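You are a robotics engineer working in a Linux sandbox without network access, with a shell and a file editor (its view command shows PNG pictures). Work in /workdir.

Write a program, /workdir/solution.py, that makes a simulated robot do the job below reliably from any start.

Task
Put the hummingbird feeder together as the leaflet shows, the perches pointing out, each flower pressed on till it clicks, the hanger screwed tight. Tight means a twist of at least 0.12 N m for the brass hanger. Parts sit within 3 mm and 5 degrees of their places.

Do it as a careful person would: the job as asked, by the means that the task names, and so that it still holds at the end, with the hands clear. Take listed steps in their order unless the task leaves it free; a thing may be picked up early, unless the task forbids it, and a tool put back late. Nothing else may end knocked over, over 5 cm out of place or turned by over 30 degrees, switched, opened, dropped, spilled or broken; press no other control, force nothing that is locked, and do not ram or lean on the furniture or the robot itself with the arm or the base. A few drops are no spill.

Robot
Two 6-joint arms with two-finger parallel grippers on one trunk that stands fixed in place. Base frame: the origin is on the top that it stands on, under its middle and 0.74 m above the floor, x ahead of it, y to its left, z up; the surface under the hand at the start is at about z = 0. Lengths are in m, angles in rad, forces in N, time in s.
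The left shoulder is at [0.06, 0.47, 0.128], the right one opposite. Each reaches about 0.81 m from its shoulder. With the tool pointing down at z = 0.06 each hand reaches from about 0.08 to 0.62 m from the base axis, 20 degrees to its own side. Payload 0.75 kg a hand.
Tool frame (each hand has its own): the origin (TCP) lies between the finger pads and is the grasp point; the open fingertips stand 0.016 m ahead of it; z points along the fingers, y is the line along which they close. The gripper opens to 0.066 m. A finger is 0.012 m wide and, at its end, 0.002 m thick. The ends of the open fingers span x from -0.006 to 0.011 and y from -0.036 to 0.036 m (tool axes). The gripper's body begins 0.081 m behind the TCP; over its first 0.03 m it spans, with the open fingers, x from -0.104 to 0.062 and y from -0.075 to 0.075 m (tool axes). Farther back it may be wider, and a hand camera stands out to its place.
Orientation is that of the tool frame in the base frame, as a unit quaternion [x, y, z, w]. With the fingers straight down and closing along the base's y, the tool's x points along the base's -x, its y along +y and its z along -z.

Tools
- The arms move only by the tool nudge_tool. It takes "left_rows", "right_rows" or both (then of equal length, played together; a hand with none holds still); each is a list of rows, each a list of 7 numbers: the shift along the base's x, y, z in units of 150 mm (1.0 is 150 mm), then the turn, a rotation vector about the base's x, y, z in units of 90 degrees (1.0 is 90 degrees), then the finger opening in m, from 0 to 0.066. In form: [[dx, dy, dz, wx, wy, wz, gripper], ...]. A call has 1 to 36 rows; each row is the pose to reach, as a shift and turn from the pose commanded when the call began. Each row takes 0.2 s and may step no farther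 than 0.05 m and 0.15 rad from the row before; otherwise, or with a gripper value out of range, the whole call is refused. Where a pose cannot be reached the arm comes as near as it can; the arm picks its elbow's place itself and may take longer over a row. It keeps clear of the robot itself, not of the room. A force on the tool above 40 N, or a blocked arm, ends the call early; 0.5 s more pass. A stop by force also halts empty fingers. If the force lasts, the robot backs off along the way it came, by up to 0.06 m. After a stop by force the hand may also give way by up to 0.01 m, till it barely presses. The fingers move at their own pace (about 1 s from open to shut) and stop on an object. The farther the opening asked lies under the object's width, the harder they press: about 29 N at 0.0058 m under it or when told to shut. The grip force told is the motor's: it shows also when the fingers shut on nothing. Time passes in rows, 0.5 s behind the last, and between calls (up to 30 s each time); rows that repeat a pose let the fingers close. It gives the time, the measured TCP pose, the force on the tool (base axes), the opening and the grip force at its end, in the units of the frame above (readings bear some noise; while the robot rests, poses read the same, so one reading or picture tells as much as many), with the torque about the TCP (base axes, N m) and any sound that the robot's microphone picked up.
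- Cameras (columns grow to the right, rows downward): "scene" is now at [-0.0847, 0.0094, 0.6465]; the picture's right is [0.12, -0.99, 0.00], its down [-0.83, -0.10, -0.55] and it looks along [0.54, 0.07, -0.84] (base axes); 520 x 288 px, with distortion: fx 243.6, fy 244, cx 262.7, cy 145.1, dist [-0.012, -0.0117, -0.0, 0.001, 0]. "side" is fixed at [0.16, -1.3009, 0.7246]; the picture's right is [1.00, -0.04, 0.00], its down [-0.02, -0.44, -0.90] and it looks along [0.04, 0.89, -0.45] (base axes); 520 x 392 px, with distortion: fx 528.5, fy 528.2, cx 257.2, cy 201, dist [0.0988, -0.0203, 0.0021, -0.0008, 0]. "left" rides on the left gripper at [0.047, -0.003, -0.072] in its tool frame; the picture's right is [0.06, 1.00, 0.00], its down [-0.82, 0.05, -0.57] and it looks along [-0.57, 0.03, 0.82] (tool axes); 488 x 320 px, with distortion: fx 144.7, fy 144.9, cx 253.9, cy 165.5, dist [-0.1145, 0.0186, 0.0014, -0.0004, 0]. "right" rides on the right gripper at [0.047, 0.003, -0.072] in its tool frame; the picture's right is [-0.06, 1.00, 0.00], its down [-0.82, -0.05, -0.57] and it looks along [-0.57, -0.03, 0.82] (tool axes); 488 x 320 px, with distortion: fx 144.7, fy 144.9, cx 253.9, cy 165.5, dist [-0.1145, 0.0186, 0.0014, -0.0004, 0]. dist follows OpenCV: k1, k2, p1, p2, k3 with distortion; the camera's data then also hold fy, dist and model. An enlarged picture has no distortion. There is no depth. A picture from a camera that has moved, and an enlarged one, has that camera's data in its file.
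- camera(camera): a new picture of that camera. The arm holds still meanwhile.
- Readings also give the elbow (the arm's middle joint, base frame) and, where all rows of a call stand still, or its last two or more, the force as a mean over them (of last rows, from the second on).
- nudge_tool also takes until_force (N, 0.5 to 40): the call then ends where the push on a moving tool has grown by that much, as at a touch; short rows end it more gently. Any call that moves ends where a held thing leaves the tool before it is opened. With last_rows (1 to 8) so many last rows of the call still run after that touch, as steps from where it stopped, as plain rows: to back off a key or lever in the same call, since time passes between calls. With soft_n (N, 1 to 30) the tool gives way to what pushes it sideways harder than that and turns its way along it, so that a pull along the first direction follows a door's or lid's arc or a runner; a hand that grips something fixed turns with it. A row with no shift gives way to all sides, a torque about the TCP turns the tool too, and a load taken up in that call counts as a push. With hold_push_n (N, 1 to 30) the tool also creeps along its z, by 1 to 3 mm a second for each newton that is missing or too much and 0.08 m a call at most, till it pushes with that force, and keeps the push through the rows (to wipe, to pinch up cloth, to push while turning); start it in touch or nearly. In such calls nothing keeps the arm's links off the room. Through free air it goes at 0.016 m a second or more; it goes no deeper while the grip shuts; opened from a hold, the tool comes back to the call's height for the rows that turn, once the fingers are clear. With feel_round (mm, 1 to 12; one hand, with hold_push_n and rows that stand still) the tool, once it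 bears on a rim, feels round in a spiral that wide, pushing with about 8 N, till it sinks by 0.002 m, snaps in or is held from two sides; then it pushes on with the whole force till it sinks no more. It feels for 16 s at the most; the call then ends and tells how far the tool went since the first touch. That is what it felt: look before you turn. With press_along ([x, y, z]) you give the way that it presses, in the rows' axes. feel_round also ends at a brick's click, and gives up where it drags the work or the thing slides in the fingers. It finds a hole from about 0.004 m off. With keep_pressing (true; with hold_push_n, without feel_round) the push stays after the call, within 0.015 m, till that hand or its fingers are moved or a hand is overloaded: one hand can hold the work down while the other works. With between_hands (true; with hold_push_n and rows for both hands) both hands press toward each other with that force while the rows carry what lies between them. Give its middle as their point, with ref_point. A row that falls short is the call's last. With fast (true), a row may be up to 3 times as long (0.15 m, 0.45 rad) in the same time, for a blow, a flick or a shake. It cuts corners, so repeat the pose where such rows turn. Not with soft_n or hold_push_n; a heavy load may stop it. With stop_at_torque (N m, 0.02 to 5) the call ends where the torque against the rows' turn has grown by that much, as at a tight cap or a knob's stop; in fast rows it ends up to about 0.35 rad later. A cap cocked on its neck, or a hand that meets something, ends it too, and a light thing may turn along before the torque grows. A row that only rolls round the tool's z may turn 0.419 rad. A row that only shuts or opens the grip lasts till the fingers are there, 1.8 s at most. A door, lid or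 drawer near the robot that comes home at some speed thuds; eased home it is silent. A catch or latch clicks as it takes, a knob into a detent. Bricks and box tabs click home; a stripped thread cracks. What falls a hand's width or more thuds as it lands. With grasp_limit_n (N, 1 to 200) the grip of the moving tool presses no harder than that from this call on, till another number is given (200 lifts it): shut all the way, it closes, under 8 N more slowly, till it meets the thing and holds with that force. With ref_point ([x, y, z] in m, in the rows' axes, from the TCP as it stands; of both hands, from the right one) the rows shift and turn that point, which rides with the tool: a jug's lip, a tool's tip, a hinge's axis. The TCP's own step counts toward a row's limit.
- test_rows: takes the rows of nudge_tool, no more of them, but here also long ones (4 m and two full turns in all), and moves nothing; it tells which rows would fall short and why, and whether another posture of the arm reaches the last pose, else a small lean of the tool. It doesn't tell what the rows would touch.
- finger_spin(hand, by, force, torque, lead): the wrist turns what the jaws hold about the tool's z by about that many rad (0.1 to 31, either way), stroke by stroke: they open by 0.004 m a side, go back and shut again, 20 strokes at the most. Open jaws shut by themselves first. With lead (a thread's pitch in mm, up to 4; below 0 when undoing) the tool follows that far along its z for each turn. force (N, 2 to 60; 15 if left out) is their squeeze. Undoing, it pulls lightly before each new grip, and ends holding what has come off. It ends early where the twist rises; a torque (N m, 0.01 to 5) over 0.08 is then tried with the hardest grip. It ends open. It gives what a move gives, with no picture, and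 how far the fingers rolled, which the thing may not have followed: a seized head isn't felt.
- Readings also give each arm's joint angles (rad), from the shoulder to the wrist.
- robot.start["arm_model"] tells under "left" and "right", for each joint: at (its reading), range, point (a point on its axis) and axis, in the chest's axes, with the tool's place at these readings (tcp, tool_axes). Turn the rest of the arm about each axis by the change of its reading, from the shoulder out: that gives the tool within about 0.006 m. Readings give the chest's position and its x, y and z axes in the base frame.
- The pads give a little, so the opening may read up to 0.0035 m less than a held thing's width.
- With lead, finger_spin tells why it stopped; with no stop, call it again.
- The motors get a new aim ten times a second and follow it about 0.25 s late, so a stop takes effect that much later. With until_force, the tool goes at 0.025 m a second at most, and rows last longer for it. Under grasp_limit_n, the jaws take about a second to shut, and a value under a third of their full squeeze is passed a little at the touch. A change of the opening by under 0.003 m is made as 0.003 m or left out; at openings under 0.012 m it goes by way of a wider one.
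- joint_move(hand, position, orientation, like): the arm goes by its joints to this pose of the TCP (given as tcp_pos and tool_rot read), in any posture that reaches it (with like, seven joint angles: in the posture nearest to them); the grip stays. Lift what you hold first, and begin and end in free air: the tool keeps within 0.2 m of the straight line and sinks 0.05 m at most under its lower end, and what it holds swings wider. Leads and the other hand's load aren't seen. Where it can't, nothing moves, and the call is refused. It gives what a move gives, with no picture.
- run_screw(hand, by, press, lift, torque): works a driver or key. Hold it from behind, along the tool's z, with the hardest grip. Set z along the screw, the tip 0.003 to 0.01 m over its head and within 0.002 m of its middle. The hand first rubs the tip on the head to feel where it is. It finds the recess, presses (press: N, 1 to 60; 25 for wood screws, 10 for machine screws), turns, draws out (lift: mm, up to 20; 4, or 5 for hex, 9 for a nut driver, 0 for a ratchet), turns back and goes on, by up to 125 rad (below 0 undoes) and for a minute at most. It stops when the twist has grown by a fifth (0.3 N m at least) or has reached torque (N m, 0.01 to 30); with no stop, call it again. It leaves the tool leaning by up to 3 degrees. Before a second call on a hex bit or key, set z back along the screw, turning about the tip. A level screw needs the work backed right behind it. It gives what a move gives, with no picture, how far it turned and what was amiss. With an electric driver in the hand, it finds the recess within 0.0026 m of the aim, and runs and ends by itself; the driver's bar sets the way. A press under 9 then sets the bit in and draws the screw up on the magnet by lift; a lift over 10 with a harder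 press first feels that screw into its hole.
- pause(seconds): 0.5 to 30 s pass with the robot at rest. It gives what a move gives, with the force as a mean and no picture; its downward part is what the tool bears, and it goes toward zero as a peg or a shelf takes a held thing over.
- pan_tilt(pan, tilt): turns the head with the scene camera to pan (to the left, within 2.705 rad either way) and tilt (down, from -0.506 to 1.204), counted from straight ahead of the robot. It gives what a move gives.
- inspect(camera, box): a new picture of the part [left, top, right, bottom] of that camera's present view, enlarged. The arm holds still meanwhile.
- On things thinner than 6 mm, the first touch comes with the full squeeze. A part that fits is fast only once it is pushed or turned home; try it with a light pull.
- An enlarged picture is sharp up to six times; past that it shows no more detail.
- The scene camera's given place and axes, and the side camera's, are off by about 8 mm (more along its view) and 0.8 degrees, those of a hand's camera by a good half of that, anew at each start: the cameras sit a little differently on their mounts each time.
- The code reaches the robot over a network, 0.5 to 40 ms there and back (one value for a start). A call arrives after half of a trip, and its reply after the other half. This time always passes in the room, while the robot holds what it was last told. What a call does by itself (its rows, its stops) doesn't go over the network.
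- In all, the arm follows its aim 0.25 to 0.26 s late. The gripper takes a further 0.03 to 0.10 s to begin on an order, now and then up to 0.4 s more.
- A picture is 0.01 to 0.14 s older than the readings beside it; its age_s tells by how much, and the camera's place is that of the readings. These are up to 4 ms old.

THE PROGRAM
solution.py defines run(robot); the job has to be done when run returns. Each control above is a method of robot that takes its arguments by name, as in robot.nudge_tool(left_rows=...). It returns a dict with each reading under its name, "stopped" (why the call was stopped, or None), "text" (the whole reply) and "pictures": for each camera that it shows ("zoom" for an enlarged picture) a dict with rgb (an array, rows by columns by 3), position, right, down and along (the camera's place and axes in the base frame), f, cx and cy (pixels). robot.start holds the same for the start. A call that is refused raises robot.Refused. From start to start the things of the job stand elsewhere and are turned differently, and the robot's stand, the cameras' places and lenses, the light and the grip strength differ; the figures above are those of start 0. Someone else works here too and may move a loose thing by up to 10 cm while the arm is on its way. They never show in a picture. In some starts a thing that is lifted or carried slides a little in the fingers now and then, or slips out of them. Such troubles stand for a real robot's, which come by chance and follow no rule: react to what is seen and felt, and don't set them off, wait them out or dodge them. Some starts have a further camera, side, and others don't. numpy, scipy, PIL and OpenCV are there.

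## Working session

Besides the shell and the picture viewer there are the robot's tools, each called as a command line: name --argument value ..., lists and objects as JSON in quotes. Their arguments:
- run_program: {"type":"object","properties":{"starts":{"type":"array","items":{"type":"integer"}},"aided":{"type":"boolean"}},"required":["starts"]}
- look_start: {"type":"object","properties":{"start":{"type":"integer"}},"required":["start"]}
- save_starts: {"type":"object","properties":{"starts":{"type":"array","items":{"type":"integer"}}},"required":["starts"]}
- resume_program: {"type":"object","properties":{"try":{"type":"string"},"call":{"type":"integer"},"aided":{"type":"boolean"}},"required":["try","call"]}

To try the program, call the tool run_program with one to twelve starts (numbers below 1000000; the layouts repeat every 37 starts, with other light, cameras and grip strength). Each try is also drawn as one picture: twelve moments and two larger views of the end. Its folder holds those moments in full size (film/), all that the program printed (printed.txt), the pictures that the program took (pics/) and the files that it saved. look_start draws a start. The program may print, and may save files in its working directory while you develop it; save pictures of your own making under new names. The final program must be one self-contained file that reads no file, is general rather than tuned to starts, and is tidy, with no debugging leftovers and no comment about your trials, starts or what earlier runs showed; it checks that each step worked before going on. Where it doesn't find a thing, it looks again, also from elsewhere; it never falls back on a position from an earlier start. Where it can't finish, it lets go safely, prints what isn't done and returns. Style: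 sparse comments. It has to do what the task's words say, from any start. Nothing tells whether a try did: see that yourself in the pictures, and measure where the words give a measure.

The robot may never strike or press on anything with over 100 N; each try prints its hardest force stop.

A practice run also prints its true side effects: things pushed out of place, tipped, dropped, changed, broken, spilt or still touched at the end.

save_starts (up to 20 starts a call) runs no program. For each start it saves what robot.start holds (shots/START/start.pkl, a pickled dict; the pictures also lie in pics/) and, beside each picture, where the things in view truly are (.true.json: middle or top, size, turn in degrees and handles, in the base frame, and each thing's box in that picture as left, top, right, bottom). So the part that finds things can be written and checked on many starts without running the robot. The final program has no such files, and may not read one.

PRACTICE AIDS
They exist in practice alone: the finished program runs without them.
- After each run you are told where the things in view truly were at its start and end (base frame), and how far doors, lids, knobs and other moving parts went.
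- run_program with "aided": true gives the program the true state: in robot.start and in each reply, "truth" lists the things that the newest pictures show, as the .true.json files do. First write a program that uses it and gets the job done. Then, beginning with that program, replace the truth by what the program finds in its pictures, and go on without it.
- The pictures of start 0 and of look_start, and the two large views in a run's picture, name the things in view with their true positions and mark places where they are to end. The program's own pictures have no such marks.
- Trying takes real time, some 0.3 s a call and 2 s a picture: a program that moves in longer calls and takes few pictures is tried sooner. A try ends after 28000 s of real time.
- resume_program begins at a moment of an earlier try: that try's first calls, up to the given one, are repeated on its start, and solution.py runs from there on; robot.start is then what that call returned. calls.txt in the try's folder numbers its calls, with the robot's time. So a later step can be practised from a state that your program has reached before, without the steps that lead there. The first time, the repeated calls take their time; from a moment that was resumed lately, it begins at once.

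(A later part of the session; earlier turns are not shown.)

```bash
cd /workdir && cat src/j_job.py
```

```text
class Job:
    def __init__(self, robot):
        self.robot, self.arms = robot, [Arm(robot, "left"), Arm(robot, "right")]
        self.basin, self.placed = None, []
        self.leads, self.blanks, self.fumbles = [], [], []
        self.troubles, self.unsure = 0, None
        self.site, self.moves = None, 0

    # What is known of the feeder.

    def feeder(self, loose=()):
        """The model of all that is together, but for the kinds named."""
        model = BASIN.model
        for kind, goal in self.placed:
            model = model if kind in loose else model.plus(kind.model, goal)
        return model

    def mounted(self, kinds, basin):
        return [(kind.model, basin @ goal) for kind, goal in self.placed if kind in kinds]

    def solid(self, above=0.0):
        if self.basin is None:
            return NOTHING
        P = apply(self.basin, np.vstack([BASIN.points] + [apply(goal, kind.points) for kind, goal in self.placed]))
        return P[P[:, 2] > above]

    def tall(self):
        return self.solid(32)[::2]

    def free_seats(self, kind):
        taken = [goal[:3, 3] for other, goal in self.placed if other is kind]
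        return [seat for seat in kind.seats if all(norm(seat[:3, 3] - p) > 20 for p in taken)]

    def use(self, arm):
        for other in self.arms:
            if other is not arm:
                other.park(self.tall())
        return arm

    def arm_for(self, point):
        arms = sorted((arm for arm in self.arms if arm.known), key=lambda arm: norm(flat(point) - arm.shoulder))
        change = self.troubles % 3 == 2 and norm(flat(point) - arms[-1].shoulder) < 540
        return self.use(arms[-1] if change else arms[0])

    # Looking.

    def fit_feeder(self, pic, at=None):
        """The basin's fit in a picture, near its known pose or about a point."""
        model = self.feeder([GASKET])
        if at is None:
            return follow_basin(pic.behind(*self.mounted([GASKET], self.basin)), model, self.basin)
        return search_basin(pic, model, at, 0 if self.basin is None else bearing(self.basin[:, 0]))

    def feeder_spots(self, top):
        return top.spots(BASIN if self.free_seats(COVER) else COVER, 3)

    def scene_picture(self, P):
        return enlarged(self.robot, "scene", self.eye, self.eye.pixels(P))

    def survey(self):
        """Look over the table with the arms out of the way."""
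        self.use(None)
        self.pics = [self.scene_picture([(x + a, y + b, 15) for a in (0, 260) for b in (0, 520)])
                     for x in (20, 250) for y in (-500, 0)]
        self.top, self.seen = TopView(self.pics, *TABLE), self.basin
        for at in self.feeder_spots(self.top):
            fit = self.fit_feeder(self.scene_picture(ball(at, 140)), at)
            if fit.score > 0.5:
                self.seen = fit.W
                if self.basin is None or norm(flat(fit.W[:3, 3] - self.basin[:3, 3])) > 30:
                    self.basin = pose(flat(fit.W[:3, 3]), rot(Z * bearing(fit.W[:, 0])))
                return

    def sweep(self):
        """Pictures of the table from the hands' cameras, for what the head cannot see."""
        for x, y in ((150, 290), (380, 300), (300, 60), (380, -200), (150, -230)):
            at = np.array([x, y, 15.0])
            arm = self.arm_for(at)
            arm.opening = 66
            arm.travel(arm.facing(at, 340, bearing(arm.shoulder - at)), self.tall())
            yield arm.picture(ball(at, 190)), at

    def loose_spots(self, kind, pics, low, high, basin):
        alike = [other for other in STEPS if {other.colour, kind.colour} in ({kind.colour}, {"yellow", "brass"})]
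        rod = [(BASIN.model, basin)] if kind.colour in ("yellow", "brass") and self.free_seats(COVER) else []
        return TopView([pic.behind(*self.mounted(alike, basin), *rod) for pic in pics], low, high).spots(kind)

    def places(self, kind):
        """Where to look for a loose part: first where one was seen, then anew, then from elsewhere."""
        def fresh(spots):
            return [at for at in spots if all(other is not kind or norm(at - p) > 14 for other, p in self.blanks)]

        while self.leads:
            yield self.leads.pop(0)
        self.survey()
        self.leads = fresh(self.loose_spots(kind, self.pics, *TABLE, self.seen))
        self.leads.sort(key=lambda at: sum(norm(flat(at - T[:3, 3])) < 30 for T in self.fumbles) // 2
                        + (norm(flat(at - self.seen[:3, 3])) < 115))
        while self.leads:
            yield self.leads.pop(0)
        for pic, at in self.sweep():
            yield from fresh(self.loose_spots(kind, [pic], at - 210, at + 210, self.basin))[:3]
        self.blanks = []

    def study(self, arm, kind, at):
        """A close look at a place. Gives the fit of a part of this kind, or None."""
        arm.opening, reach = 66, kind.radius + 45
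        arm.travel(arm.facing(at, 185 + 0.8 * kind.radius, bearing(arm.shoulder - at)), self.tall())
        pic = arm.picture(ball(at, reach))
        spots = self.loose_spots(kind, [pic], at - reach - 20, at + reach + 20, self.basin)
        for spot in sorted(spots[:3], key=lambda spot: norm(spot - at))[:2]:
            on_feeder = norm(flat(spot - self.basin[:3, 3])) < 110
            guessed = guesses(pic, kind, spot, (5, 22, 38, 60) if on_feeder else (5,))
            if guessed:
                other = self.second_look(arm, pic, apply(guessed[0][0], kind.mark), kind.radius + 22)
                fit = identify([pic, other], kind, guessed)
                if fit is not None and all(norm(apply(W, kind.mark) - apply(fit.W, kind.mark)) > 13
                                           for _, W in self.mounted([kind], self.basin)):
                    return fit

    def second_look(self, arm, pic, point, radius):
        """Another picture of a point, from well to one side of the first."""
        sight = pic.place[:3, 3] - point
        for yaw, tilt in ((0, 28), (50, 22), (-50, 22), (0, -33), (100, 15), (-100, 15), (0, 45), (60, -30), (-60, -30)):
            T = arm.facing(point, norm(sight), camera_side(pic.tool) + yaw * DEG, tilt * DEG)
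            apart = angle(sight, (T @ arm.mount)[:3, 3] - point)
            if apart > 22 * DEG and arm.lowest(T) > 44 and arm.room(T, self.tall()) > 12 and arm.admits(T):
                arm.travel(T, self.tall())
                break
        return arm.picture(ball(point, radius))

    def find(self, kind):
        for at in self.places(kind):
            arm = self.arm_for(at)
            fit = self.study(arm, kind, at)
            if fit is not None:
                return arm, fit
            self.blanks.append((kind, at))
        raise Trouble(f"no {kind.name} is in sight")

    def locate(self, arm, pic):
        """Take the basin's pose from a picture; if it is not there, search in a wider one."""
        fit = self.fit_feeder(pic)
        if fit.score < 0.6:
            middle = apply(self.basin, BASIN.mark)
            wide = arm.picture(ball(middle, 240)).behind(*pic.hidden[1:2] if arm.load else ())
            spots = self.feeder_spots(TopView([wide], middle - 220, middle + 220))
            fit = max([fit] + [self.fit_feeder(wide, at) for at in [middle] + spots[:2]], key=worth)
            if fit.score < 0.6:
                raise Trouble("the basin is not where it was")
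        self.basin = fit.W
        return fit

    def check_load(self, arm):
        load = arm.load
        if abs(arm.gap - load.hold.width + 1) > 4:
            raise Trouble(f"the {load.kind.name} has left the fingers")
        pic = arm.picture(ball(apply(arm.tool @ load.H, load.kind.mark), min(load.kind.radius, 76) + 4))
        fit = fit_load(pic, load)
        if fit.score < 0.55:
            raise Trouble(f"the {load.kind.name} sits badly in the fingers")
        load.H = inv(pic.tool) @ fit.W

    def seat_of(self, kind, W, seats):
        """The pose on one of these seats that a part has, in the basin's axes, or None."""
        for seat in seats:
            off = difference(self.basin @ seat, W)
            spin = wrap(bearing((inv(self.basin @ seat) @ W)[:, 0]), 2 * np.pi / kind.spins) if kind.spins < 5 else 0
            lean = angle(W[:3, 2], self.basin[:3, 2])
            if norm(off[:2]) < 2.8 and abs(off[2]) < 5 and abs(spin) < 3.6 * DEG and lean < (4 if kind.radius > 50 else 8) * DEG:
                return seat @ turn(Z * bearing((inv(self.basin @ seat) @ W)[:, 0]))

    def inspect(self, arm, kind, goal):
        """Look at a seat. Gives the pose of the part on it, or None."""
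        point = apply(self.basin @ goal, kind.mark)
        arm.opening = 66
        arm.travel(arm.facing(point, 150 + 0.8 * kind.radius, camera_side(arm.tool)), self.tall())
        pic = arm.picture(ball(point, kind.radius + 40))
        self.locate(arm, pic.behind((kind.model, self.basin @ goal)))
        fit = follow_part(pic.behind((self.feeder(), self.basin)), kind, self.basin @ goal)
        seat = min(kind.seats, key=lambda seat: norm(seat[:3, 3] - goal[:3, 3]))
        return self.seat_of(kind, fit.W, [seat]) if fit.score > 0.55 else None

    def confirm(self, kind):
        """Count the part on the seat last worked on, if it sits well. Else that is the next place to look at."""
        arm, goal, snaps = self.unsure
        found = self.inspect(self.use(arm), kind, goal)
        for _ in range(2):
            if found is not None and kind is FLOWER and arm.snaps == snaps and not self.press_flower(arm, found):
                found = self.inspect(arm, kind, goal)
        self.unsure = None
        if found is None:
            print(f"No {kind.name} sits well on the seat.")
            self.leads = [apply(self.basin @ goal, kind.mark)]
            return False
        self.placed.append((kind, found))
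        return True

    # Handling.

    def choose(self, arm, kind, fit, aims):
        """The best grasp that serves the first aim that any grasp serves, and that aim."""
        ranked = ranked_grasps(arm, self.top, fit.pics[0], kind, fit.W)
        solid, barred = NOTHING if kind is BASIN else self.solid(), []

        def like(T, others, degrees):
            return sum(norm(T[:3, 3] - V[:3, 3]) < 15 and norm(twist(T, V)[3:]) < degrees * DEG for V in others)

        ranked.sort(key=lambda entry: entry[0] + 2 * like(entry[2].tool(fit.W), self.fumbles, 22))
        for aim in aims:
            serves = {}
            for _, number, grasp in ranked:
                T = grasp.tool(fit.W)
                if serves.get(number) is False or like(T, barred, 14) or arm.joints_for(T) is None:
                    continue
                arm.opening = grasp.opening
                if number not in serves:
                    serves[number] = aim(arm, grasp) is not None
                if serves[number] and gripper(grasp.opening).distance(apply(inv(T), solid)) > 0.5:
                    if arm.admits(backed(T, 45), T):
                        return grasp, aim
                    barred.append(T)
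        raise Trouble(f"there is no way to take the {kind.name}")

    def pick(self, arm, grasp, W):
        kind, T = grasp.kind, grasp.tool(W)
        self.fumbles.append(T)
        arm.opening = grasp.opening
        back = max(40, 28 - apply(grasp.H, kind.points)[:, 2].min())
        arm.travel(arm.within_reach(backed(T, back)), np.vstack([self.tall(), apply(W, kind.points[::4])]))
        pic = arm.picture(ball(apply(W, kind.mark), kind.radius + 8))
        fit = self.fit_feeder(pic) if kind is BASIN else follow_part(pic, kind, W)
        if fit.score < 0.5:
            raise Trouble(f"the {kind.name} is not where it was")
        if kind is not PERCH:
            moved = pose(fit.W[:3, 3], align(W[:3, 2], fit.W[:3, 2]) @ W[:3, :3])
            grasp = Grasp(kind, grasp.hold, grasp.H @ inv(moved) @ fit.W)
        T = grasp.tool(fit.W)
        arm.move(backed(T, back - 4), backed(T, 14), step=20)
        arm.settle(backed(T, 14), 0.8, 3)
        arm.move(T, step=5, free=False)
        if arm.miss(T) @ T[:3, 2] > 2:
            arm.move(backed(T, -1), free=False)
            if arm.miss(T) @ T[:3, 2] > grasp.hold.depth + 1.5:
                raise Trouble(f"the fingers do not get round the {kind.name}")
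            arm.send([arm.q])
        arm.grip(0)
        if abs(arm.gap - grasp.hold.width + 1) > 3.5:
            raise Trouble(f"the fingers did not get the {kind.name}")
        slid = apply(inv(arm.tool) @ fit.W, grasp.point) - grasp.hold.pads
        grasp.H = pose(slid * [1, 0, 1]) @ grasp.H
        arm.load = grasp
        arm.move(raised(arm.tool, 26), step=9, free=False)
        self.fumbles.pop()

    def release(self, arm):
        arm.opening, arm.load = min(66, arm.gap + 10), None
        arm.send([arm.q, arm.q])
        arm.move(arm.within_reach(backed(arm.tool, 38)), step=13, free=False)

    def touch_down(self, arm, T):
        """Lower the load till the table bears it, and let go."""
        arm.move(raised(T, 8), step=15)
        for height in range(2, -14, -3):
            arm.move(raised(T, height), free=False, step=3)
            if -arm.miss(T)[2] - height > 3:
                break
        W = arm.tool @ arm.load.H
        self.release(arm)
        return W

    def standing(self, arm, grasp, upright=True):
        return set_down_pose(arm, self.top, grasp, free_spot(arm, self.top, self.basin), self.solid(), upright)

    def lying(self, arm, grasp):
        return self.standing(arm, grasp, False)

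    def put_aside(self, arm, aims):
        kind = arm.load.kind
        T = next((T for T in (aim(arm, arm.load) for aim in aims) if T is not None), None)
        if T is None:
            raise Trouble(f"there is no place to put the {kind.name} down")
        arm.travel(raised(T, 30), self.tall())
        self.leads.insert(0, flat(apply(self.touch_down(arm, T), kind.mark)) + 15 * Z)

    def goal_for(self, arm, grasp):
        return placement(arm, grasp, self.basin, self.free_seats(grasp.kind), self.solid())

    def vantage(self, arm, T):
        """A pose near T from which the camera sees the seat and the feeder past the load."""
        kind, hover, back = arm.load.kind, raised(T, arm.load.kind.clear), -heading(camera_side(T))
        mouth, best = apply(T @ arm.load.H, Z * (kind.entry + 2)), (-1, hover)
        for shift in [back * d for d in (0, 25, 50, 90, 140)] + [np.cross(back, Z) * d for d in (110, -110, 190, -190)]:
            V = pose(shift) @ hover
            if arm.room(V, self.tall()) > 8 and np.isfinite(arm.strain(V)):
                pic = arm.view(copy.copy(arm.lens), V).behind((kind.model, V @ arm.load.H))
                seen = min(Outline(pic, self.feeder(), self.basin).share, 0.45) + 0.3 * pic.clear(mouth[None])[0]
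                if seen - norm(shift) / 900 > best[0] and arm.admits(V):
                    best = (seen - norm(shift) / 900, V)
        return best[1]

    def lower(self, arm, T, offsets):
        """Feel the load down to T. False if it catches on the rim of its seat at each of these offsets."""
        kind = arm.load.kind

        def height():
            return -arm.miss(T)[2]

        for offset in offsets:
            aim = pose(rot(Z * camera_side(T)) @ (*offset, 0)) @ T
            arm.move(raised(aim, kind.entry + 3.5), step=12)
            arm.settle(raised(aim, kind.entry + 3.5), 0.5)
            for depth in (2.5, 6):
                arm.move(raised(aim, kind.entry - depth), step=2, free=False)
            if height() < kind.entry - 3:
                return True
            arm.move(raised(aim, kind.entry + 3.5), free=False)
        return False

    def seat(self, arm, T):
        """Push the load home. From here on it is never lifted unseen, for it may have snapped fast."""
        arm.load = None
        arm.move(raised(T, 1), step=4, free=False)
        arm.move(raised(T, -3), step=2, free=False)
        for force in (8, 13):
            if -arm.miss(T)[2] > 2:
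                arm.press(force)

    def press_flower(self, arm, goal):
        """Bear on the flower's top with the fingertips till it snaps."""
        top, snaps = apply(self.basin @ goal, 22 * Z), arm.snaps
        poses = (downward(top, bearing(top - self.basin[:3, 3]) + yaw * DEG) @ pose(-TIPS) for yaw in (0, 180, 30, -30))
        T = min((arm.within_reach(raised(T, 30), top) for T in poses), key=lambda T: angle(T[:3, 2], -Z) + arm.strain(T) / 4)
        T = pose(top - apply(T, TIPS)) @ T
        arm.opening = 16
        arm.travel(raised(T, 25), self.tall())
        arm.move(raised(T, 6), step=10)
        arm.settle(raised(T, 6), 1.0, 3)
        arm.move(raised(T, -3), step=3, free=False)
        for force in (8, 14, 19, 23, 27, 30):
            if arm.snaps == snaps and arm.force[2] < 36:
                arm.press(force)
        self.release(arm)
        return arm.snaps > snaps

    def insert(self, arm):
        """Bring the load onto a free seat, still gripped. Gives its pose in the basin's axes."""
        kind = arm.load.kind
        taps = [[(0, 0), (0, 0)], [(0.8, 0), (-0.8, 0)], [(0, 0.8), (0, -0.8)], [(1.5, 0), (-1.5, 0), (0, 0)]]
        for _ in range(len(taps) + 2):
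            goal = self.goal_for(arm, arm.load)
            if goal is None or not taps:
                break
            planned = self.basin @ goal @ inv(arm.load.H)
            arm.travel(self.vantage(arm, planned), self.tall())
            self.check_load(arm)
            near = apply(self.basin, goal[:3, 3] * [0.5, 0.5, 0] + 30 * Z)
            self.locate(arm, arm.picture(ball(near, 95)).behind((kind.model, arm.tool @ arm.load.H)))
            T = self.basin @ goal @ inv(arm.load.H)
            if norm(twist(planned, T)[:3]) > 15 or norm(twist(planned, T)[3:]) > 8 * DEG:
                continue
            arm.travel(raised(T, kind.clear), self.tall())
            if kind.clear > kind.entry + 40:
                arm.settle(raised(T, kind.clear), 1.0, 2)
            self.unsure = (arm, goal, arm.snaps)
            if self.lower(arm, T, taps.pop(0)):
                return goal, T
            arm.move(raised(T, kind.clear), step=15)
        raise Trouble(f"the {kind.name} does not go onto its seat")

    def fit_one(self, kind):
        """One go at putting a part on. If it lies badly for that, it is only laid out better."""
        if self.unsure:
            self.survey()
            if self.confirm(kind):
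                return
        self.site_basin()
        arm, fit = self.find(kind)
        seated = self.seat_of(kind, fit.W, self.free_seats(kind))
        if seated is not None and kind is not HANGER:
            self.unsure = (arm, seated, arm.snaps)
            if self.confirm(kind):
                return
        grasp, aim = self.choose(arm, kind, fit, [self.goal_for, self.standing, self.lying])
        self.pick(arm, grasp, fit.W)
        if aim != self.goal_for:
            self.check_load(arm)
            return self.put_aside(arm, [self.standing, self.lying])
        goal, T = self.insert(arm)
        if kind is HANGER:
            return self.screw(arm, goal, T)
        self.seat(arm, T)
        self.release(arm)
        self.confirm(kind)

    def recover(self):
        """Put down what a hand still holds and get both hands clear."""
        for arm in self.arms:
            if arm.load and arm.gap > 3:
                try:
                    arm.move(arm.within_reach(raised(arm.tool, arm.load.kind.clear)), free=False, step=15)
                    self.put_aside(arm, [self.standing, self.lying])
                except Trouble:
                    self.release(arm)
            elif not arm.parked:
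                self.release(arm)

    def persist(self, done, action, tries):
        for _ in range(tries):
            if done():
                return
            try:
                action()
            except Trouble as trouble:
                print("Trying again:", trouble)
                self.troubles, self.leads = self.troubles + 1, []
                self.recover()
        if not done():
            raise Trouble("too many attempts have failed")

    # The steps.

    def learn_arm(self):
        """Calibrate one more arm, the nearer to the basin first."""
        if any(arm.known for arm in self.arms):
            self.site_basin()
        self.basin = None
        self.survey()
        if self.basin is None:
            raise Trouble("the basin is not in sight")
        arm = min((arm for arm in self.arms if not arm.known), key=lambda arm: norm(self.basin[:3, 3] - arm.shoulder))
        self.basin = calibrate(self.use(arm), self.basin)

    def site_basin(self):
        """Carry the basin to a better place, if there is one and the cover is not yet on."""
        stayed = self.site is not None and norm(flat(self.basin[:3, 3] - self.site)) < 25
        if stayed or self.moves == 4 or not self.free_seats(COVER):
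            return
        self.survey()
        bare = TopView([pic.behind(*self.mounted(STEPS, self.seen)) for pic in self.pics], *TABLE)
        site = basin_site(self.arms, bare, self.seen)
        if site is not None:
            self.moves += 1
            arm, middle = self.arm_for(self.basin[:3, 3]), apply(self.basin, BASIN.mark)
            arm.travel(arm.facing(middle, 260, bearing(arm.shoulder - middle)), self.tall())
            fit = self.locate(arm, arm.picture(ball(middle, 120)))
            grasp, _ = self.choose(arm, BASIN, fit, [lambda arm, grasp: arm.joints_for(raised(site @ inv(grasp.H), 45))])
            self.pick(arm, grasp, fit.W)
            T = site @ inv(arm.load.H)
            arm.move(raised(arm.tool, 12), raised(T, 38), step=20)
            self.basin = self.touch_down(arm, T)
        self.site = self.basin[:3, 3]

    def free_hanger(self):
        """Lay the hanger elsewhere if it touches a part that is needed before it."""
        arm, fit = self.find(HANGER)
        pic, near = fit.pics[0], (apply(fit.W, HANGER.points)[:, None] + ball(0, 4)).reshape(-1, 3)
        others = np.max([tint(pic, kind.colour) for kind in (PERCH, GASKET, MOAT)], 0)
        if (sample(others, pic.pixels(near)[None, ::3]) > 0.6).mean() > 0.002:
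            self.pick(arm, self.choose(arm, HANGER, fit, [self.lying])[0], fit.W)
            self.check_load(arm)
            self.put_aside(arm, [self.lying])

    def prepare(self):
        self.use(None)
        self.robot.pan_tilt(pan=0.0, tilt=1.05)
        self.eye = Picture(self.robot.camera(camera="scene")["pictures"]["scene"])
        self.persist(lambda: all(arm.known for arm in self.arms), self.learn_arm, 9)

    def step(self, kind):
        self.leads = []
        self.persist(lambda: not self.free_seats(kind), lambda: self.fit_one(kind), 3 * len(kind.seats) + 6)
```

```bash
cd /workdir && cat src/c_picture.py src/d_fit.py src/g_sight.py src/h_calibrate.py
```

```text
class Picture:
    """One picture with its lens. `place` is the camera's pose; `hidden` lists models in the way, with their poses."""

    def __init__(self, data):
        self.rgb = np.asarray(data["rgb"])
        self.height, self.width = self.rgb.shape[:2]
        self.f = float(data["f"])
        self.K = np.array([[self.f, 0, data["cx"]], [0, data.get("fy", self.f), data["cy"]], [0, 0, 1]], float)
        self.dist = np.array(data.get("dist", np.zeros(5)), float)
        self.place = pose(np.array(data["position"]) * 1000, frame(data["along"], data["right"]))
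        self.smooth = cv2.GaussianBlur(self.rgb.astype(np.float32), (0, 0), 0.7)
        self.tints, self.hidden = {}, []

    def project(self, P):
        P = np.atleast_2d(P)
        z = np.maximum(P[:, 2], 0.35 * np.hypot(P[:, 0], P[:, 1]) + 1e-6)
        x, y = P[:, 0] / z, P[:, 1] / z
        if self.dist.any():
            k1, k2, p1, p2, k3 = self.dist
            r = x * x + y * y
            x, y = x * k + 2 * p1 * x * y + p2 * (r + 2 * x * x), y * k + 2 * p2 * x * y + p1 * (r + 2 * y * y)
        return np.column_stack([x * self.K[0, 0] + self.K[0, 2], y * self.K[1, 1] + self.K[1, 2]])

    def rays(self, uv):
        uv = np.asarray(uv, float).reshape(-1, 1, 2)
        xy = cv2.undistortPointsIter(uv, self.K, self.dist, None, None, (cv2.TERM_CRITERIA_COUNT, 30, 0))[:, 0]
        return unit(np.column_stack([xy, np.ones(len(xy))]))

    def pixels(self, P):
        return self.project(apply(inv(self.place), P))

    def ground(self, uv, z):
        dirs = self.rays(uv) @ self.place[:3, :3].T
        return self.place[:3, 3] + dirs * ((z - self.place[2, 3]) / np.minimum(dirs[:, 2], -0.05))[:, None]

    def depth(self, P, things, grow):
        """How far the lines of sight to these points run before they meet one of the things."""
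        far = np.full(len(P), np.inf)
        for model, T in things:
            eye, Q = apply(inv(T), self.place[:3, 3]), apply(inv(T), P)
            far = np.minimum(far, first_hit(model.shapes, eye, unit(Q - eye), grow))
        return far

    def clear(self, P):
        """Which of these points nothing hides."""
        return self.depth(P, self.hidden, 0.6) > norm(P - self.place[:3, 3])

    def scale(self, point):
        """Pixels to the millimetre."""
        return self.f / norm(point - self.place[:3, 3])

    def behind(self, *things):
        """The same picture with more things in the way."""
        pic = copy.copy(self)
        pic.hidden = self.hidden + list(things)
        return pic

    def shows(self, uv, border=0):
        return ((uv >= border) & (uv <= np.array([self.width, self.height]) - 1 - border)).all(1)


def sample(image, uv):
    uv = np.asarray(uv, np.float32)
    return cv2.remap(image, uv[..., 0], uv[..., 1], cv2.INTER_LINEAR, borderMode=cv2.BORDER_REPLICATE)


def enlarged(robot, camera, lens, uv):
    size = np.array([lens.width, lens.height])
    low, high = np.clip(uv.min(0), 0, size), np.clip(uv.max(0), 0, size)
    half = size / 2 * np.clip(((high - low) / size).max(), 1 / 6, 1)
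    middle = np.clip((low + high) / 2, half, size - half)
    reply = robot.inspect(camera=camera, box=[int(round(v)) for v in (*(middle - half), *(middle + half))])
    return Picture(reply["pictures"]["zoom"])


def ball(centre, radius):
    return centre + radius * unit([(x, y, z) for x in (-1, 0, 1) for y in (-1, 0, 1) for z in (-1, 0, 1)])
def ramp(v, lo, hi):
    return np.clip((v - lo) / (hi - lo), 0, 1)


def tint(pic, name):
    """How well each pixel suits a part's colour, from 0 to 1."""
    if name not in pic.tints:
        h, s, v = np.moveaxis(cv2.cvtColor(pic.smooth / 255, cv2.COLOR_RGB2HSV), 2, 0)

        def hue(mid, full, none):
            return ramp(np.abs(wrap(h - mid, 360)), none, full)

        if name == "red":
            out = hue(-8, 15, 23) * ramp(s, 0.15, 0.35) * ramp(v, 0.05, 0.12)
        elif name == "yellow":
            out = hue(52, 12, 20) * ramp(s, 0.42, 0.62) * ramp(v, 0.1, 0.25)
        elif name == "brass":
            out = hue(45, 14, 24) * ramp(s, 0.48, 0.68) * ramp(v, 0.08, 0.2)
        elif name == "gilt":
            out = hue(45, 16, 30) * (ramp(s, 0.35, 0.7) / 2 + ramp(pic.smooth[..., 1] - pic.smooth[..., 2], 20, 130) * 1.3)
        elif name == "green":
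            out = hue(112, 30, 45) * ramp(s, 0.25, 0.42)
        elif name == "teal":
            out = hue(174, 14, 26) * ramp(s, 0.25, 0.45) * ramp(v, 0.1, 0.25)
        elif name == "blue":
            out = hue(212, 14, 22) * ramp(s, 0.28, 0.42)
        elif name == "brown":
            out = hue(19, 5, 9) * ramp(s, 0.3, 0.42)
        elif name == "wood":
            out = hue(38, 16, 26) * ramp(s, 0.14, 0.22)
        elif name == "dark":
            out = ramp(v, 0.5, 0.2) * ramp(s * v, 0.16, 0.08)
        elif name == "dim":
            r, g, b = np.moveaxis(pic.smooth + 25, 2, 0)
            out = 1.2 * (1 - v) + 5 * np.minimum((np.minimum(r, b) * 3 + np.maximum(r, b)) / (4 * g), 1.05)
        elif name == "slate":
            r, g, b = np.moveaxis(pic.smooth + 25, 2, 0)
            out = ramp((r + b) / (2 * g), 0.96, 0.99) * ramp(np.abs(r - b) / g, 0.26, 0.14) * ramp(g, 200, 160)
        else:
            out = ramp(pic.smooth.min(2) / 255, 0.3, 1.0) * 2.5
        pic.tints[name] = out.astype(np.float32)
    return pic.tints[name]


class Outline:
    """The edges that a picture should show of a model at the pose W."""

    def __init__(self, pic, model, W, spacing=4.0):
        self.pic, T = pic, inv(pic.place) @ W
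        eye = inv(T)[:3, 3]
        pixel = norm(eye) / pic.f
        P, D, side, owner = model.edges(eye, spacing * pixel, 1.5 * pixel)
        Q, D = apply(T, P), D @ T[:3, :3].T
        uv = pic.project(Q)
        keep = pic.shows(uv, 3) & (Q[:, 2] > 15) & pic.clear(apply(W, P))
        self.share = (keep & (side != 0)).sum() / max(1, (side != 0).sum())
        P, Q, D, uv, side = P[keep], Q[keep], D[keep], uv[keep], side[keep]
        self.P, self.uv, self.outer, self.colours = P, uv, side != 0, np.array(model.colours)[owner[keep]]
        self.tangent = unit(pic.project(Q + 0.05 * D) - uv)
        away = pic.project(Q + 0.05 * unit(np.cross(D, Q)) * np.where(side < 0, -1, 1)[:, None]) - uv
        self.normal = self.tangent[:, ::-1] * [1, -1]
        self.normal *= np.sign((self.normal * away).sum(1))[:, None]

    def search(self, reach):
        """Find the places and strengths of the best steps in the picture across each edge point."""
        s = np.arange(-reach - 3, reach + 4)
        grid = self.uv[:, None] + s[None, :, None] * self.normal[:, None]
        line = sum(sample(self.pic.smooth, grid + k * self.tangent[:, None]) for k in (-1.3, 0, 1.3)) / 3
        step = norm(line[:, 2:] - line[:, :-2])
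        a, b, c = step[:, 1:-3], step[:, 2:-2], step[:, 3:-1]
        strength = np.where((b >= a) & (b > c), b * b / (b * b + 14.0 ** 2), 0)
        place = s[3:-3] + 0.5 * (a - c) / np.minimum(a - 2 * b + c, -1e-6) * (strength > 0)
        own = np.zeros(grid.shape[:2])
        for colour in set(self.colours):
            own[self.colours == colour] = sample(tint(self.pic, colour), grid[self.colours == colour])
        drop = ramp(own[:, 1:-5] - own[:, 5:-1], -0.02, 0.2)
        strength = strength * np.where(self.outer[:, None], 0.08 + drop, 0.6)
        best = np.argsort(-strength, 1)[:, :6]
        self.steps, self.strength = np.take_along_axis(place, best, 1), np.take_along_axis(strength, best, 1)

    def pull(self, W, blur, swell):
        """Normal equations for a shift and turn of the model in its own axes. The outline may be `swell` pixels too wide."""
        T = inv(self.pic.place) @ W
        Q = apply(T, self.P)
        uv = self.pic.project(Q)
        G = np.column_stack([((self.pic.project(Q + 0.01 * a) - uv) * self.normal).sum(1) for a in T[:3, :3].T]) * 100
        spread = uv - uv.mean(0)
        J = np.column_stack([G, np.cross(self.P, G), (spread * self.normal).sum(1) / norm(spread).mean()])
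        off = self.steps - ((uv - self.uv) * self.normal).sum(1)[:, None]
        self.met = np.minimum(1, (self.strength * np.exp(-0.5 * (off / 1.2) ** 2)).max(1) / 0.5)
        share = self.strength * np.exp(-0.5 * (off / blur) ** 2)
        total = share.sum(1) + 1e-9
        weight = total / (total + 0.15) * np.minimum(1, total + 0.3) * min(1, 80 / len(total)) / (0.5 * blur) ** 2
        H, g = J.T @ (J * weight[:, None]), J.T @ (weight * (share * off).sum(1) / total)
        tie = H[:6, 6] / (H[6, 6] + swell ** -2)
        return H[:6, :6] - np.outer(tie, H[6, :6]), g[:6] - tie * g[6]


def nudged(T, d):
    """T shifted and turned by d, in its own axes."""
    return T @ pose(d[:3], rot(d[3:]))


def difference(A, B):
    """The nudge from A to B."""
    off = inv(A) @ B
    return np.r_[off[:3, 3], rotvec(off)]


def trust(shift, degrees, R=np.eye(3), at=(0, 0, 0)):
    """Weights for a prior with these spreads of the point `at`, along and about the axes R."""
    lever = np.eye(6)
    lever[:3, 3:] = np.cross(np.eye(3), at).T
    root = np.kron(np.eye(2), R.T) @ lever / np.r_[np.broadcast_to(shift, 3), np.broadcast_to(degrees, 3) * DEG][:, None]
    return root.T @ root


class Fit:
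    """A model's edges pulled onto those of some pictures. `score` is the share of its outline that was met.

    The prior holds the weights of six deviations from `expected`, the first guess if there is none.
    The cameras of all pictures but the first may be a little off their places."""

    def __init__(self, pics, model, W, reach, prior, expected=None, swell=0.01):
        expected = W if expected is None else expected
        self.pics, self.model = pics, model
        self.W, self.score, self.inner, self.share = W, 0.0, 0.0, 0.0
        drift = np.zeros(3 + 3 * len(pics))
        moves = np.tile(np.eye(6, len(drift)), (len(pics), 1, 1))
        for k in range(1, len(pics)):
            moves[k, :3, 3 + 3 * k:6 + 3 * k] = np.eye(3)
        damping = np.diag(np.r_[[0.02] * 3, [30] * 3, np.full(len(drift) - 6, 1.5)])
        for span, blurs in ((reach, np.geomspace(reach / 2, 2, 6)), (5, (2, 1.5, 1.2, 1, 1)), (3, (1, 0.8, 0.8))):
            lines = [(Outline(pic, model, nudged(W, S @ drift)), S) for pic, S in zip(pics, moves)]
            lines = [(line, S) for line, S in lines if line.outer.sum() >= 8]
            if not lines:
                return
            for line, _ in lines:
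                line.search(int(span))
            for blur in blurs:
                A = damping + moves[0].T @ prior @ moves[0]
                b = moves[0].T @ prior @ difference(W, expected) - damping @ drift
                for line, S in lines:
                    H, g = line.pull(nudged(W, S @ drift), blur, swell)
                    A, b = A + S.T @ H @ S, b + S.T @ g
                step = np.linalg.solve(A, b)
                W, drift[6:] = nudged(W, step[:6]), drift[6:] + step[6:]
        lines = [line for line, _ in lines]
        self.W, self.weights, self.share = W, H, max(line.share for line in lines)
        self.score = np.mean([line.met[line.outer].mean() for line in lines])
        self.inner = np.mean([line.met[~line.outer].sum() / max(8, (~line.outer).sum()) for line in lines])


def slide(pic, model, W, reach):
    """Swing the model across the picture to where its outline suits its colour best."""
    line = Outline(pic, model, W, spacing=6.0)
    if line.outer.sum() < 8:
        return W, 0.0
    stride = max(1.5, reach / 14)
    s = np.arange(-14, 15) * stride
    shifts, score = np.stack(np.meshgrid(s, s), -1).reshape(-1, 1, 2), 0
    for colour in set(line.colours[line.outer]):
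        own = cv2.GaussianBlur(tint(pic, colour), (0, 0), stride * 0.7)
        mine = line.outer & (line.colours == colour)
        uv, out = line.uv[mine] + shifts, 1.5 * stride * line.normal[mine]
        score += np.clip(sample(own, uv - out) - sample(own, uv + out), -0.2, 0.6).sum(1) / 0.6 / line.outer.sum()
    best = np.argmax(score * (1 - 0.1 * (norm(shifts[:, 0]) / reach) ** 2))
    a, b = pic.rays(line.uv.mean(0) + [(0, 0), shifts[best, 0]]) @ pic.place[:3, :3].T
    eye, middle = pic.place[:3, 3], apply(W, line.P.mean(0))
    return pose((align(a, b) - np.eye(3)) @ (middle - eye)) @ W, score[best]
TABLE = ((20, -500), (510, 520))
# The ring in which a part's colour should show, and the one in which it should not.
BLOTS = {BASIN: (0, 64, 99, 101), COVER: (0, 68, 85, 95), GASKET: (61, 72, 42, 52), MOAT: (0, 22, 45, 55),
         FLOWER: (0, 15, 45, 55), PERCH: (0, 9, 45, 55), GUARD: (0, 7, 17, 23), HANGER: (0, 10, 45, 55)}


class TopView:
    """Pictures redrawn as if seen from straight above, at the height of the parts."""

    STEP = 1.5

    def __init__(self, pics, low, high, z=15.0):
        self.low = np.array(low[:2], float)
        grid = np.meshgrid(*(np.arange(a, b, self.STEP) for a, b in zip(low[:2], high[:2])), indexing="ij")
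        self.P = np.stack([*grid, np.full(grid[0].shape, z)], -1)
        self.smooth, self.tints = np.full(self.P.shape, (115, 130, 120), np.float32), {}
        P = self.P.reshape(-1, 3)
        for pic in pics:
            uv = pic.pixels(P)
            seen = pic.shows(uv, 1)
            seen[seen] = np.isinf(pic.depth(P[seen], pic.hidden, 3.5))
            seen = seen.reshape(grid[0].shape)
            self.smooth[seen] = sample(pic.smooth, uv.reshape(*seen.shape, 2))[seen]

    def pixels(self, P):
        return ((P[..., :2] - self.low) / self.STEP)[..., ::-1]

    def ring(self, inner, outer):
        s = np.arange(-int(outer / self.STEP), int(outer / self.STEP) + 1) * self.STEP
        r = np.hypot(*np.meshgrid(s, s))
        return ((r >= inner) & (r <= outer)).astype(np.uint8)

    def mean(self, image, inner, outer):
        ring = self.ring(inner, outer)
        return cv2.filter2D(image, -1, ring / ring.sum(), borderType=cv2.BORDER_REPLICATE)

    def heights(self):
        things = cv2.morphologyEx(ramp(clutter(self), 0.3, 0.7), cv2.MORPH_OPEN, self.ring(0, 2))
        return cv2.dilate(np.maximum(10 * tint(self, "wood"), 36 * things), self.ring(0, 14))

    def distances(self, taken):
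        return np.minimum(cv2.distanceTransform((~taken).astype(np.uint8), cv2.DIST_L2, 5), 1e3) * self.STEP

    def spots(self, kind, count=8):
        """Where a part of this kind may be, the likeliest place first."""
        own, sizes = tint(self, kind.colour), BLOTS[kind]
        if sizes[1] < 30:
            large = self.distances(own < 0.4) > sizes[1] + 13
            own = own * (self.distances(large) > sizes[1] + 22)
        if kind is PERCH:
            own = cv2.morphologyEx(own, cv2.MORPH_CLOSE, self.ring(0, 6))
        outside = cv2.dilate(self.mean(own, 0, 5), self.ring(*sizes[2:])) if kind is BASIN else self.mean(own, *sizes[2:])
        likely = (self.mean(own, *sizes[:2]) - outside) * (self.P[..., 0] < 500 - sizes[1])
        if kind is HANGER:
            loop = self.mean(own, 10, 15) - self.mean(own, 0, 8.5) - self.mean(own, 19, 24)
            likely *= 0.3 + ramp(cv2.dilate(loop, self.ring(44, 62)), 0.2, 0.45)
        for body, radius in (((0, 0, 0), 65), ((60, 470, 0), 100), ((60, -470, 0), 100)):
            likely[norm(flat(self.P) - body) < radius] = 0
        likely, found = likely * (likely >= cv2.dilate(likely, self.ring(0, 10))), []
        while len(found) < count and likely.max() > 0.1:
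            found.append(self.P.reshape(-1, 3)[likely.argmax()])
            likely[norm(self.P - found[-1]) < (42 if kind is PERCH else max(1.7 * sizes[1], 25))] = 0
        return found


def clutter(pic):
    return np.max([tint(pic, name) for name in ("red", "yellow", "brass", "green", "teal", "blue", "dark", "brown")], 0)


def attitudes(kind):
    """The ways a part may lie, each with a handicap for being unlikely and the degrees that it may be off."""
    def all_round(count, tip=0, spin=0, handicap=0.0, period=360, spread=12):
        R = rot(Y * tip * DEG) @ rot(Z * spin * DEG)
        return [(rot(Z * DEG * period * k / count) @ R, handicap, spread) for k in range(count)]

    if kind is PERCH:
        ways = [(0, 0, 0), (20, 0, 0.02), (-22, 0, 0.02), (20, 90, 0.02), (20, -90, 0.02), (-157, 0, 0.06),
                (50, 0, 0.08), (75, 0, 0.08), (-55, 0, 0.08), (-90, 0, 0.08), (70, 90, 0.08), (70, -90, 0.08)]
        return sum((all_round(24, *way) for way in ways), [])
    if kind is FLOWER:
        return (all_round(5, period=72, spread=2) + all_round(5, 180, 0, 0.05, 72, 2) + all_round(20, 77, 0, 0.02)
                + all_round(20, 72, 36, 0.02) + all_round(12, 25, 0, 0.08) + all_round(12, 50, 0, 0.06)
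                + all_round(12, 105, 0, 0.06))
    if kind is GUARD:
        return (all_round(1, spread=2) + all_round(1, 180, 0, 0.05, spread=2) + all_round(20, 78, 0, 0.03)
                + all_round(12, 35, 0, 0.12) + all_round(12, 112, 0, 0.1))
    if kind is HANGER:
        return sum((all_round(36, 98, spin) for spin in (0, 45, 90, 135)), all_round(8, period=180, spread=2))
    if kind is MOAT:
        return all_round(1, spread=4) + all_round(6, 168, 0, 0.08) + all_round(16, 82, 0, 0.08) + all_round(8, 25, 0, 0.06)
    return all_round(1, spread=5) + all_round(8, 22, 0, 0.06)


def by_holes(pic, W):
    """The cover's pose, turned so that its holes lie where it is least red."""
    holes = np.array([46 * heading(k * np.pi / 2) + 4 * heading(j * np.pi / 3) + 9.5 * Z for k in range(4) for j in range(6)])
    turned = [W @ turn(Z * a * DEG) for a in range(-44, 46, 2)]
    return min(turned, key=lambda V: sample(pic.smooth[..., 0] - pic.smooth[..., 1], pic.pixels(apply(V, holes))[None]).sum())


def worth(fit):
    return fit.score + 0.4 * fit.inner


def polish(pics, kind, W, prior, reach=3.0):
    swell = 200 / kind.radius ** 2 if len(pics) > 1 else 0.01
    fit = Fit(pics, kind.model, W, np.clip(reach * pics[0].scale(W[:3, 3]), 6, 18), prior, swell=swell)
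    if kind is COVER:
        W = fit.W = by_holes(pics[0], fit.W)
    return Fit(pics, kind.model, fit.W, 6, prior, W, swell)


def guesses(pic, kind, at, floors):
    """Poses that a part whose bulk shows at a point may have, each with its prior and handicap."""
    trials, uv = [], pic.pixels(at)
    marks = [kind.mark] + {PERCH: [29 * X + 3 * Z], HANGER: [54 * Z]}.get(kind, [])
    for floor, mark, (R, handicap, spread) in itertools.product(floors, marks, attitudes(kind)):
        height = (R @ mark)[2] - kind.lowest(pose(R=R)) + floor
        W, score = slide(pic, kind.model, pose(pic.ground(uv, height)[0] - R @ mark, R), 11 * pic.scale(at))
        trials.append((score - handicap + 0.15 * (spread < 6), handicap, spread, W))
    found, tried = [], []
    for score, handicap, spread, W in sorted(trials, key=lambda trial: -trial[0]):
        if len(tried) == 10 or score < 0.12:
            break
        if sum(angle(W[:3, 2], V[:3, 2]) < 0.4 for V in tried) < 3:
            tried.append(W)
            prior = trust(10, [spread, spread, 12], at=kind.mark)
            fit = polish([pic], kind, W, prior)
            if fit.score > 0.58 and fit.share > 0.4:
                found.append((worth(fit) - handicap, fit.W, prior, handicap))
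    return [guess[1:] for guess in sorted(found, key=lambda guess: -guess[0])[:6]]


def triangulated(pics, kind, W):
    """W, moved along the first picture's line of sight to where the second one shows the part."""
    V = slide(pics[1], kind.model, W, 13 * pics[1].scale(W[:3, 3]))[0]
    a, b = apply(W, kind.mark), apply(V, kind.mark)
    u, v = unit(a - pics[0].place[:3, 3]), unit(b - pics[1].place[:3, 3])
    return pose(u * np.linalg.lstsq(np.column_stack([u, -v]), b - a, rcond=None)[0][0]) @ W


def identify(pics, kind, guessed):
    """The guess that suits two pictures best, fitted to both, or None."""
    fits = []
    for W, prior, handicap in guessed:
        for start in (W, triangulated(pics, kind, W)):
            fit = polish(pics, kind, start, prior)
            if fit.score > 0.66 and kind.lowest(fit.W) > -6:
                fits.append((worth(fit) - handicap, fit))
    return max(fits, key=lambda pair: pair[0])[1] if fits else None


def follow_part(pic, kind, W):
    """A part's fit near a pose that was seen before. Its height and lean are taken to be much the same."""
    prior = trust([10, 10, 0.5], [1.5, 1.5, 12], W[:3, :3].T, kind.mark)
    slid = slide(pic, kind.model, W, 7 * pic.scale(W[:3, 3]))[0]
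    return max((polish([pic], kind, start, prior, 2.0) for start in (W, raised(slid, W[2, 3] - slid[2, 3]))), key=worth)


def follow_basin(pic, model, W):
    """The basin's fit, with what is on it, near a pose that was seen before."""
    def fitted(start, degrees=0):
        prior, start = trust([8, 8, 4], [0.4, 0.4, 5]), start @ turn(Z * degrees * DEG)
        rough = Fit([pic], model, start, np.clip(4 * pic.scale(W[:3, 3]), 8, 18), prior)
        return Fit([pic], model, rough.W, 5, prior, start)

    best = fitted(W)
    if best.score < 0.85:
        slid = slide(pic, model, W, 16 * pic.scale(W[:3, 3]))[0]
        best = max([best] + [fitted(slid, degrees) for degrees in (0, -6, 6)], key=worth)
    return best


def search_basin(pic, model, at, yaw):
    """The basin's fit about a point, however it is turned."""
    starts = [slide(pic, model, pose(flat(at), rot(Z * (yaw + a * DEG))), 25 * pic.scale(at)) for a in range(-40, 46, 5)]
    starts = sorted(starts, key=lambda start: -start[1])[:3]
    return max((follow_basin(pic, model, W) for W, _ in starts), key=worth)


def fit_load(pic, load):
    """The held part's fit. The jaws leave it free only to slide along their faces and to swing about their line."""
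    kind, W = load.kind, pic.tool @ load.H
    line = load.H[:3, :3].T @ Y
    loose = kind is FLOWER
    prior = trust([2, 1 if loose else 0.3, 1.5], [4 if loose else 1, 4, 1 if kind is PERCH else 10],
                  frame(Z, np.cross(line, Z)), load.point)
    reach = np.clip(2.5 * pic.scale(W[:3, 3]), 8, 20)
    best = Fit([pic], kind.model, W, reach, prior)
    if worth(best) < 1.0:
        moves = [(0, 0, 0, a) for a in (-12, 12, -25, 25, -42, 42)] + [(3, 0, 0, 0), (-3, 0, 0, 0), (0, 0, 3.5, 0)]
        for *shift, degrees in moves:
            start = swung(pose(pic.tool[:3, :3] @ shift) @ W, pic.tool[:3, 1] * degrees * DEG, apply(W, load.point))
            fit = Fit([pic], kind.model, Fit([pic], kind.model, start, reach, prior).W, 8, prior)
            best = fit if worth(fit) > worth(best) + 0.06 else best
    return best
def fit_fingers(arm, pics):
    """The fingers' fit in the camera's axes, which tells where the camera sits on the hand."""
    seen = [copy.copy(pic) for pic in pics]
    for pic in seen:
        pic.place, pic.hidden = np.eye(4), []
    model, told = fingers(arm.gap), inv(arm.told_mount)
    starts = [slide(seen[0], model, nudged(told, [0, 0, dz, 0, 0, 0]), seen[0].f / 12)[0] for dz in (-4, 0, 4)]
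    return max((Fit(seen, model, W, 12, trust(5, 0.4), told) for W in starts + [inv(arm.mount)]), key=lambda f: f.score)


def solve_offsets(arm, sights, guess):
    """Zero errors of the joints, and the basin's pose, from how the camera saw the basin in several postures."""
    def basin(x):
        return pose([x[6], x[7], 0]) @ guess @ turn(Z * x[8] * DEG)

    def misfit(x):
        out = [x[:6] / 3, x[6:] / [10, 10, 3]]
        for q, seen, root in sights:
            camera = arm.chain.forward(q + x[:6] * DEG) @ arm.mount
            out.append(root @ difference(seen, inv(camera) @ basin(x)))
        return np.concatenate(out)

    x = least_squares(misfit, np.r_[arm.offsets / DEG, 0, 0, 0], loss="soft_l1", f_scale=2).x
    arm.offsets = x[:6] * DEG
    return basin(x), norm(misfit(x)[9:].reshape(-1, 6))


def whitening(fit):
    spread = np.linalg.inv(fit.weights + trust(50, 20)) * 4 + np.linalg.inv(trust(0.3, 0.12))
    return np.linalg.cholesky(np.linalg.inv(spread)).T


def sight_basin(pic, basin, sure):
    """The bare basin's fit from an arm whose errors are not yet known."""
    W = slide(pic, BASIN.model, basin, pic.f * (0.05 if sure else 0.2))[0]
    rough = [Fit([pic], BASIN.model, W @ turn(Z * a * DEG), 16, trust(20, 3)) for a in ((0,) if sure > 2 else (0, -6, 6))]
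    return max((Fit([pic], BASIN.model, fit.W, 6, trust(20, 3)) for fit in rough), key=lambda fit: fit.score)


def calibrate(arm, guess):
    """Learn the arm's errors by looking at the basin from all round. Gives the basin's pose."""
    pics, sights, basin, mounted = [], [], guess, False
    home = bearing(arm.shoulder - guess[:3, 3])
    views = ((300, 0, 0), (240, 0, 22), (240, 50, -22), (235, 100, 0), (330, 40, 0), (240, -30, -22), (235, -90, 15))
    arm.opening = 66
    for count, (distance, yaw, tilt) in enumerate(views, 1):
        middle = apply(basin, BASIN.mark)
        T = arm.facing(middle, distance, home + yaw * DEG, tilt * DEG, 26 * DEG)
        if not arm.admits(T):
            continue
        arm.move(T)
        tips = apply(arm.tool, [(x, y, z) for x in (-5, 20) for y in (-48, 48) for z in (15, -10)])
        pics.append(arm.picture(np.vstack([ball(middle, 105 if sights else 150), tips])))
        if len(pics) in (1, 3) or count == len(views):
            fit = fit_fingers(arm, pics)
            if fit.score > 0.5:
                arm.mount, mounted = inv(fit.W), True
        pic = arm.view(pics[-1], pics[-1].tool)
        fit = sight_basin(pic, basin, len(sights))
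        if fit.score > 0.6:
            sights.append((pic.q, inv(pic.place) @ fit.W, whitening(fit)))
            basin, misfits = solve_offsets(arm, sights, guess)
    if len(sights) < 5 or not mounted or np.sort(misfits)[-2] > 8:
        arm.offsets = np.zeros(6)
        raise Trouble(f"the views of the {arm.hand} hand do not agree")
    arm.limber()
    arm.known = True
    return basin
```

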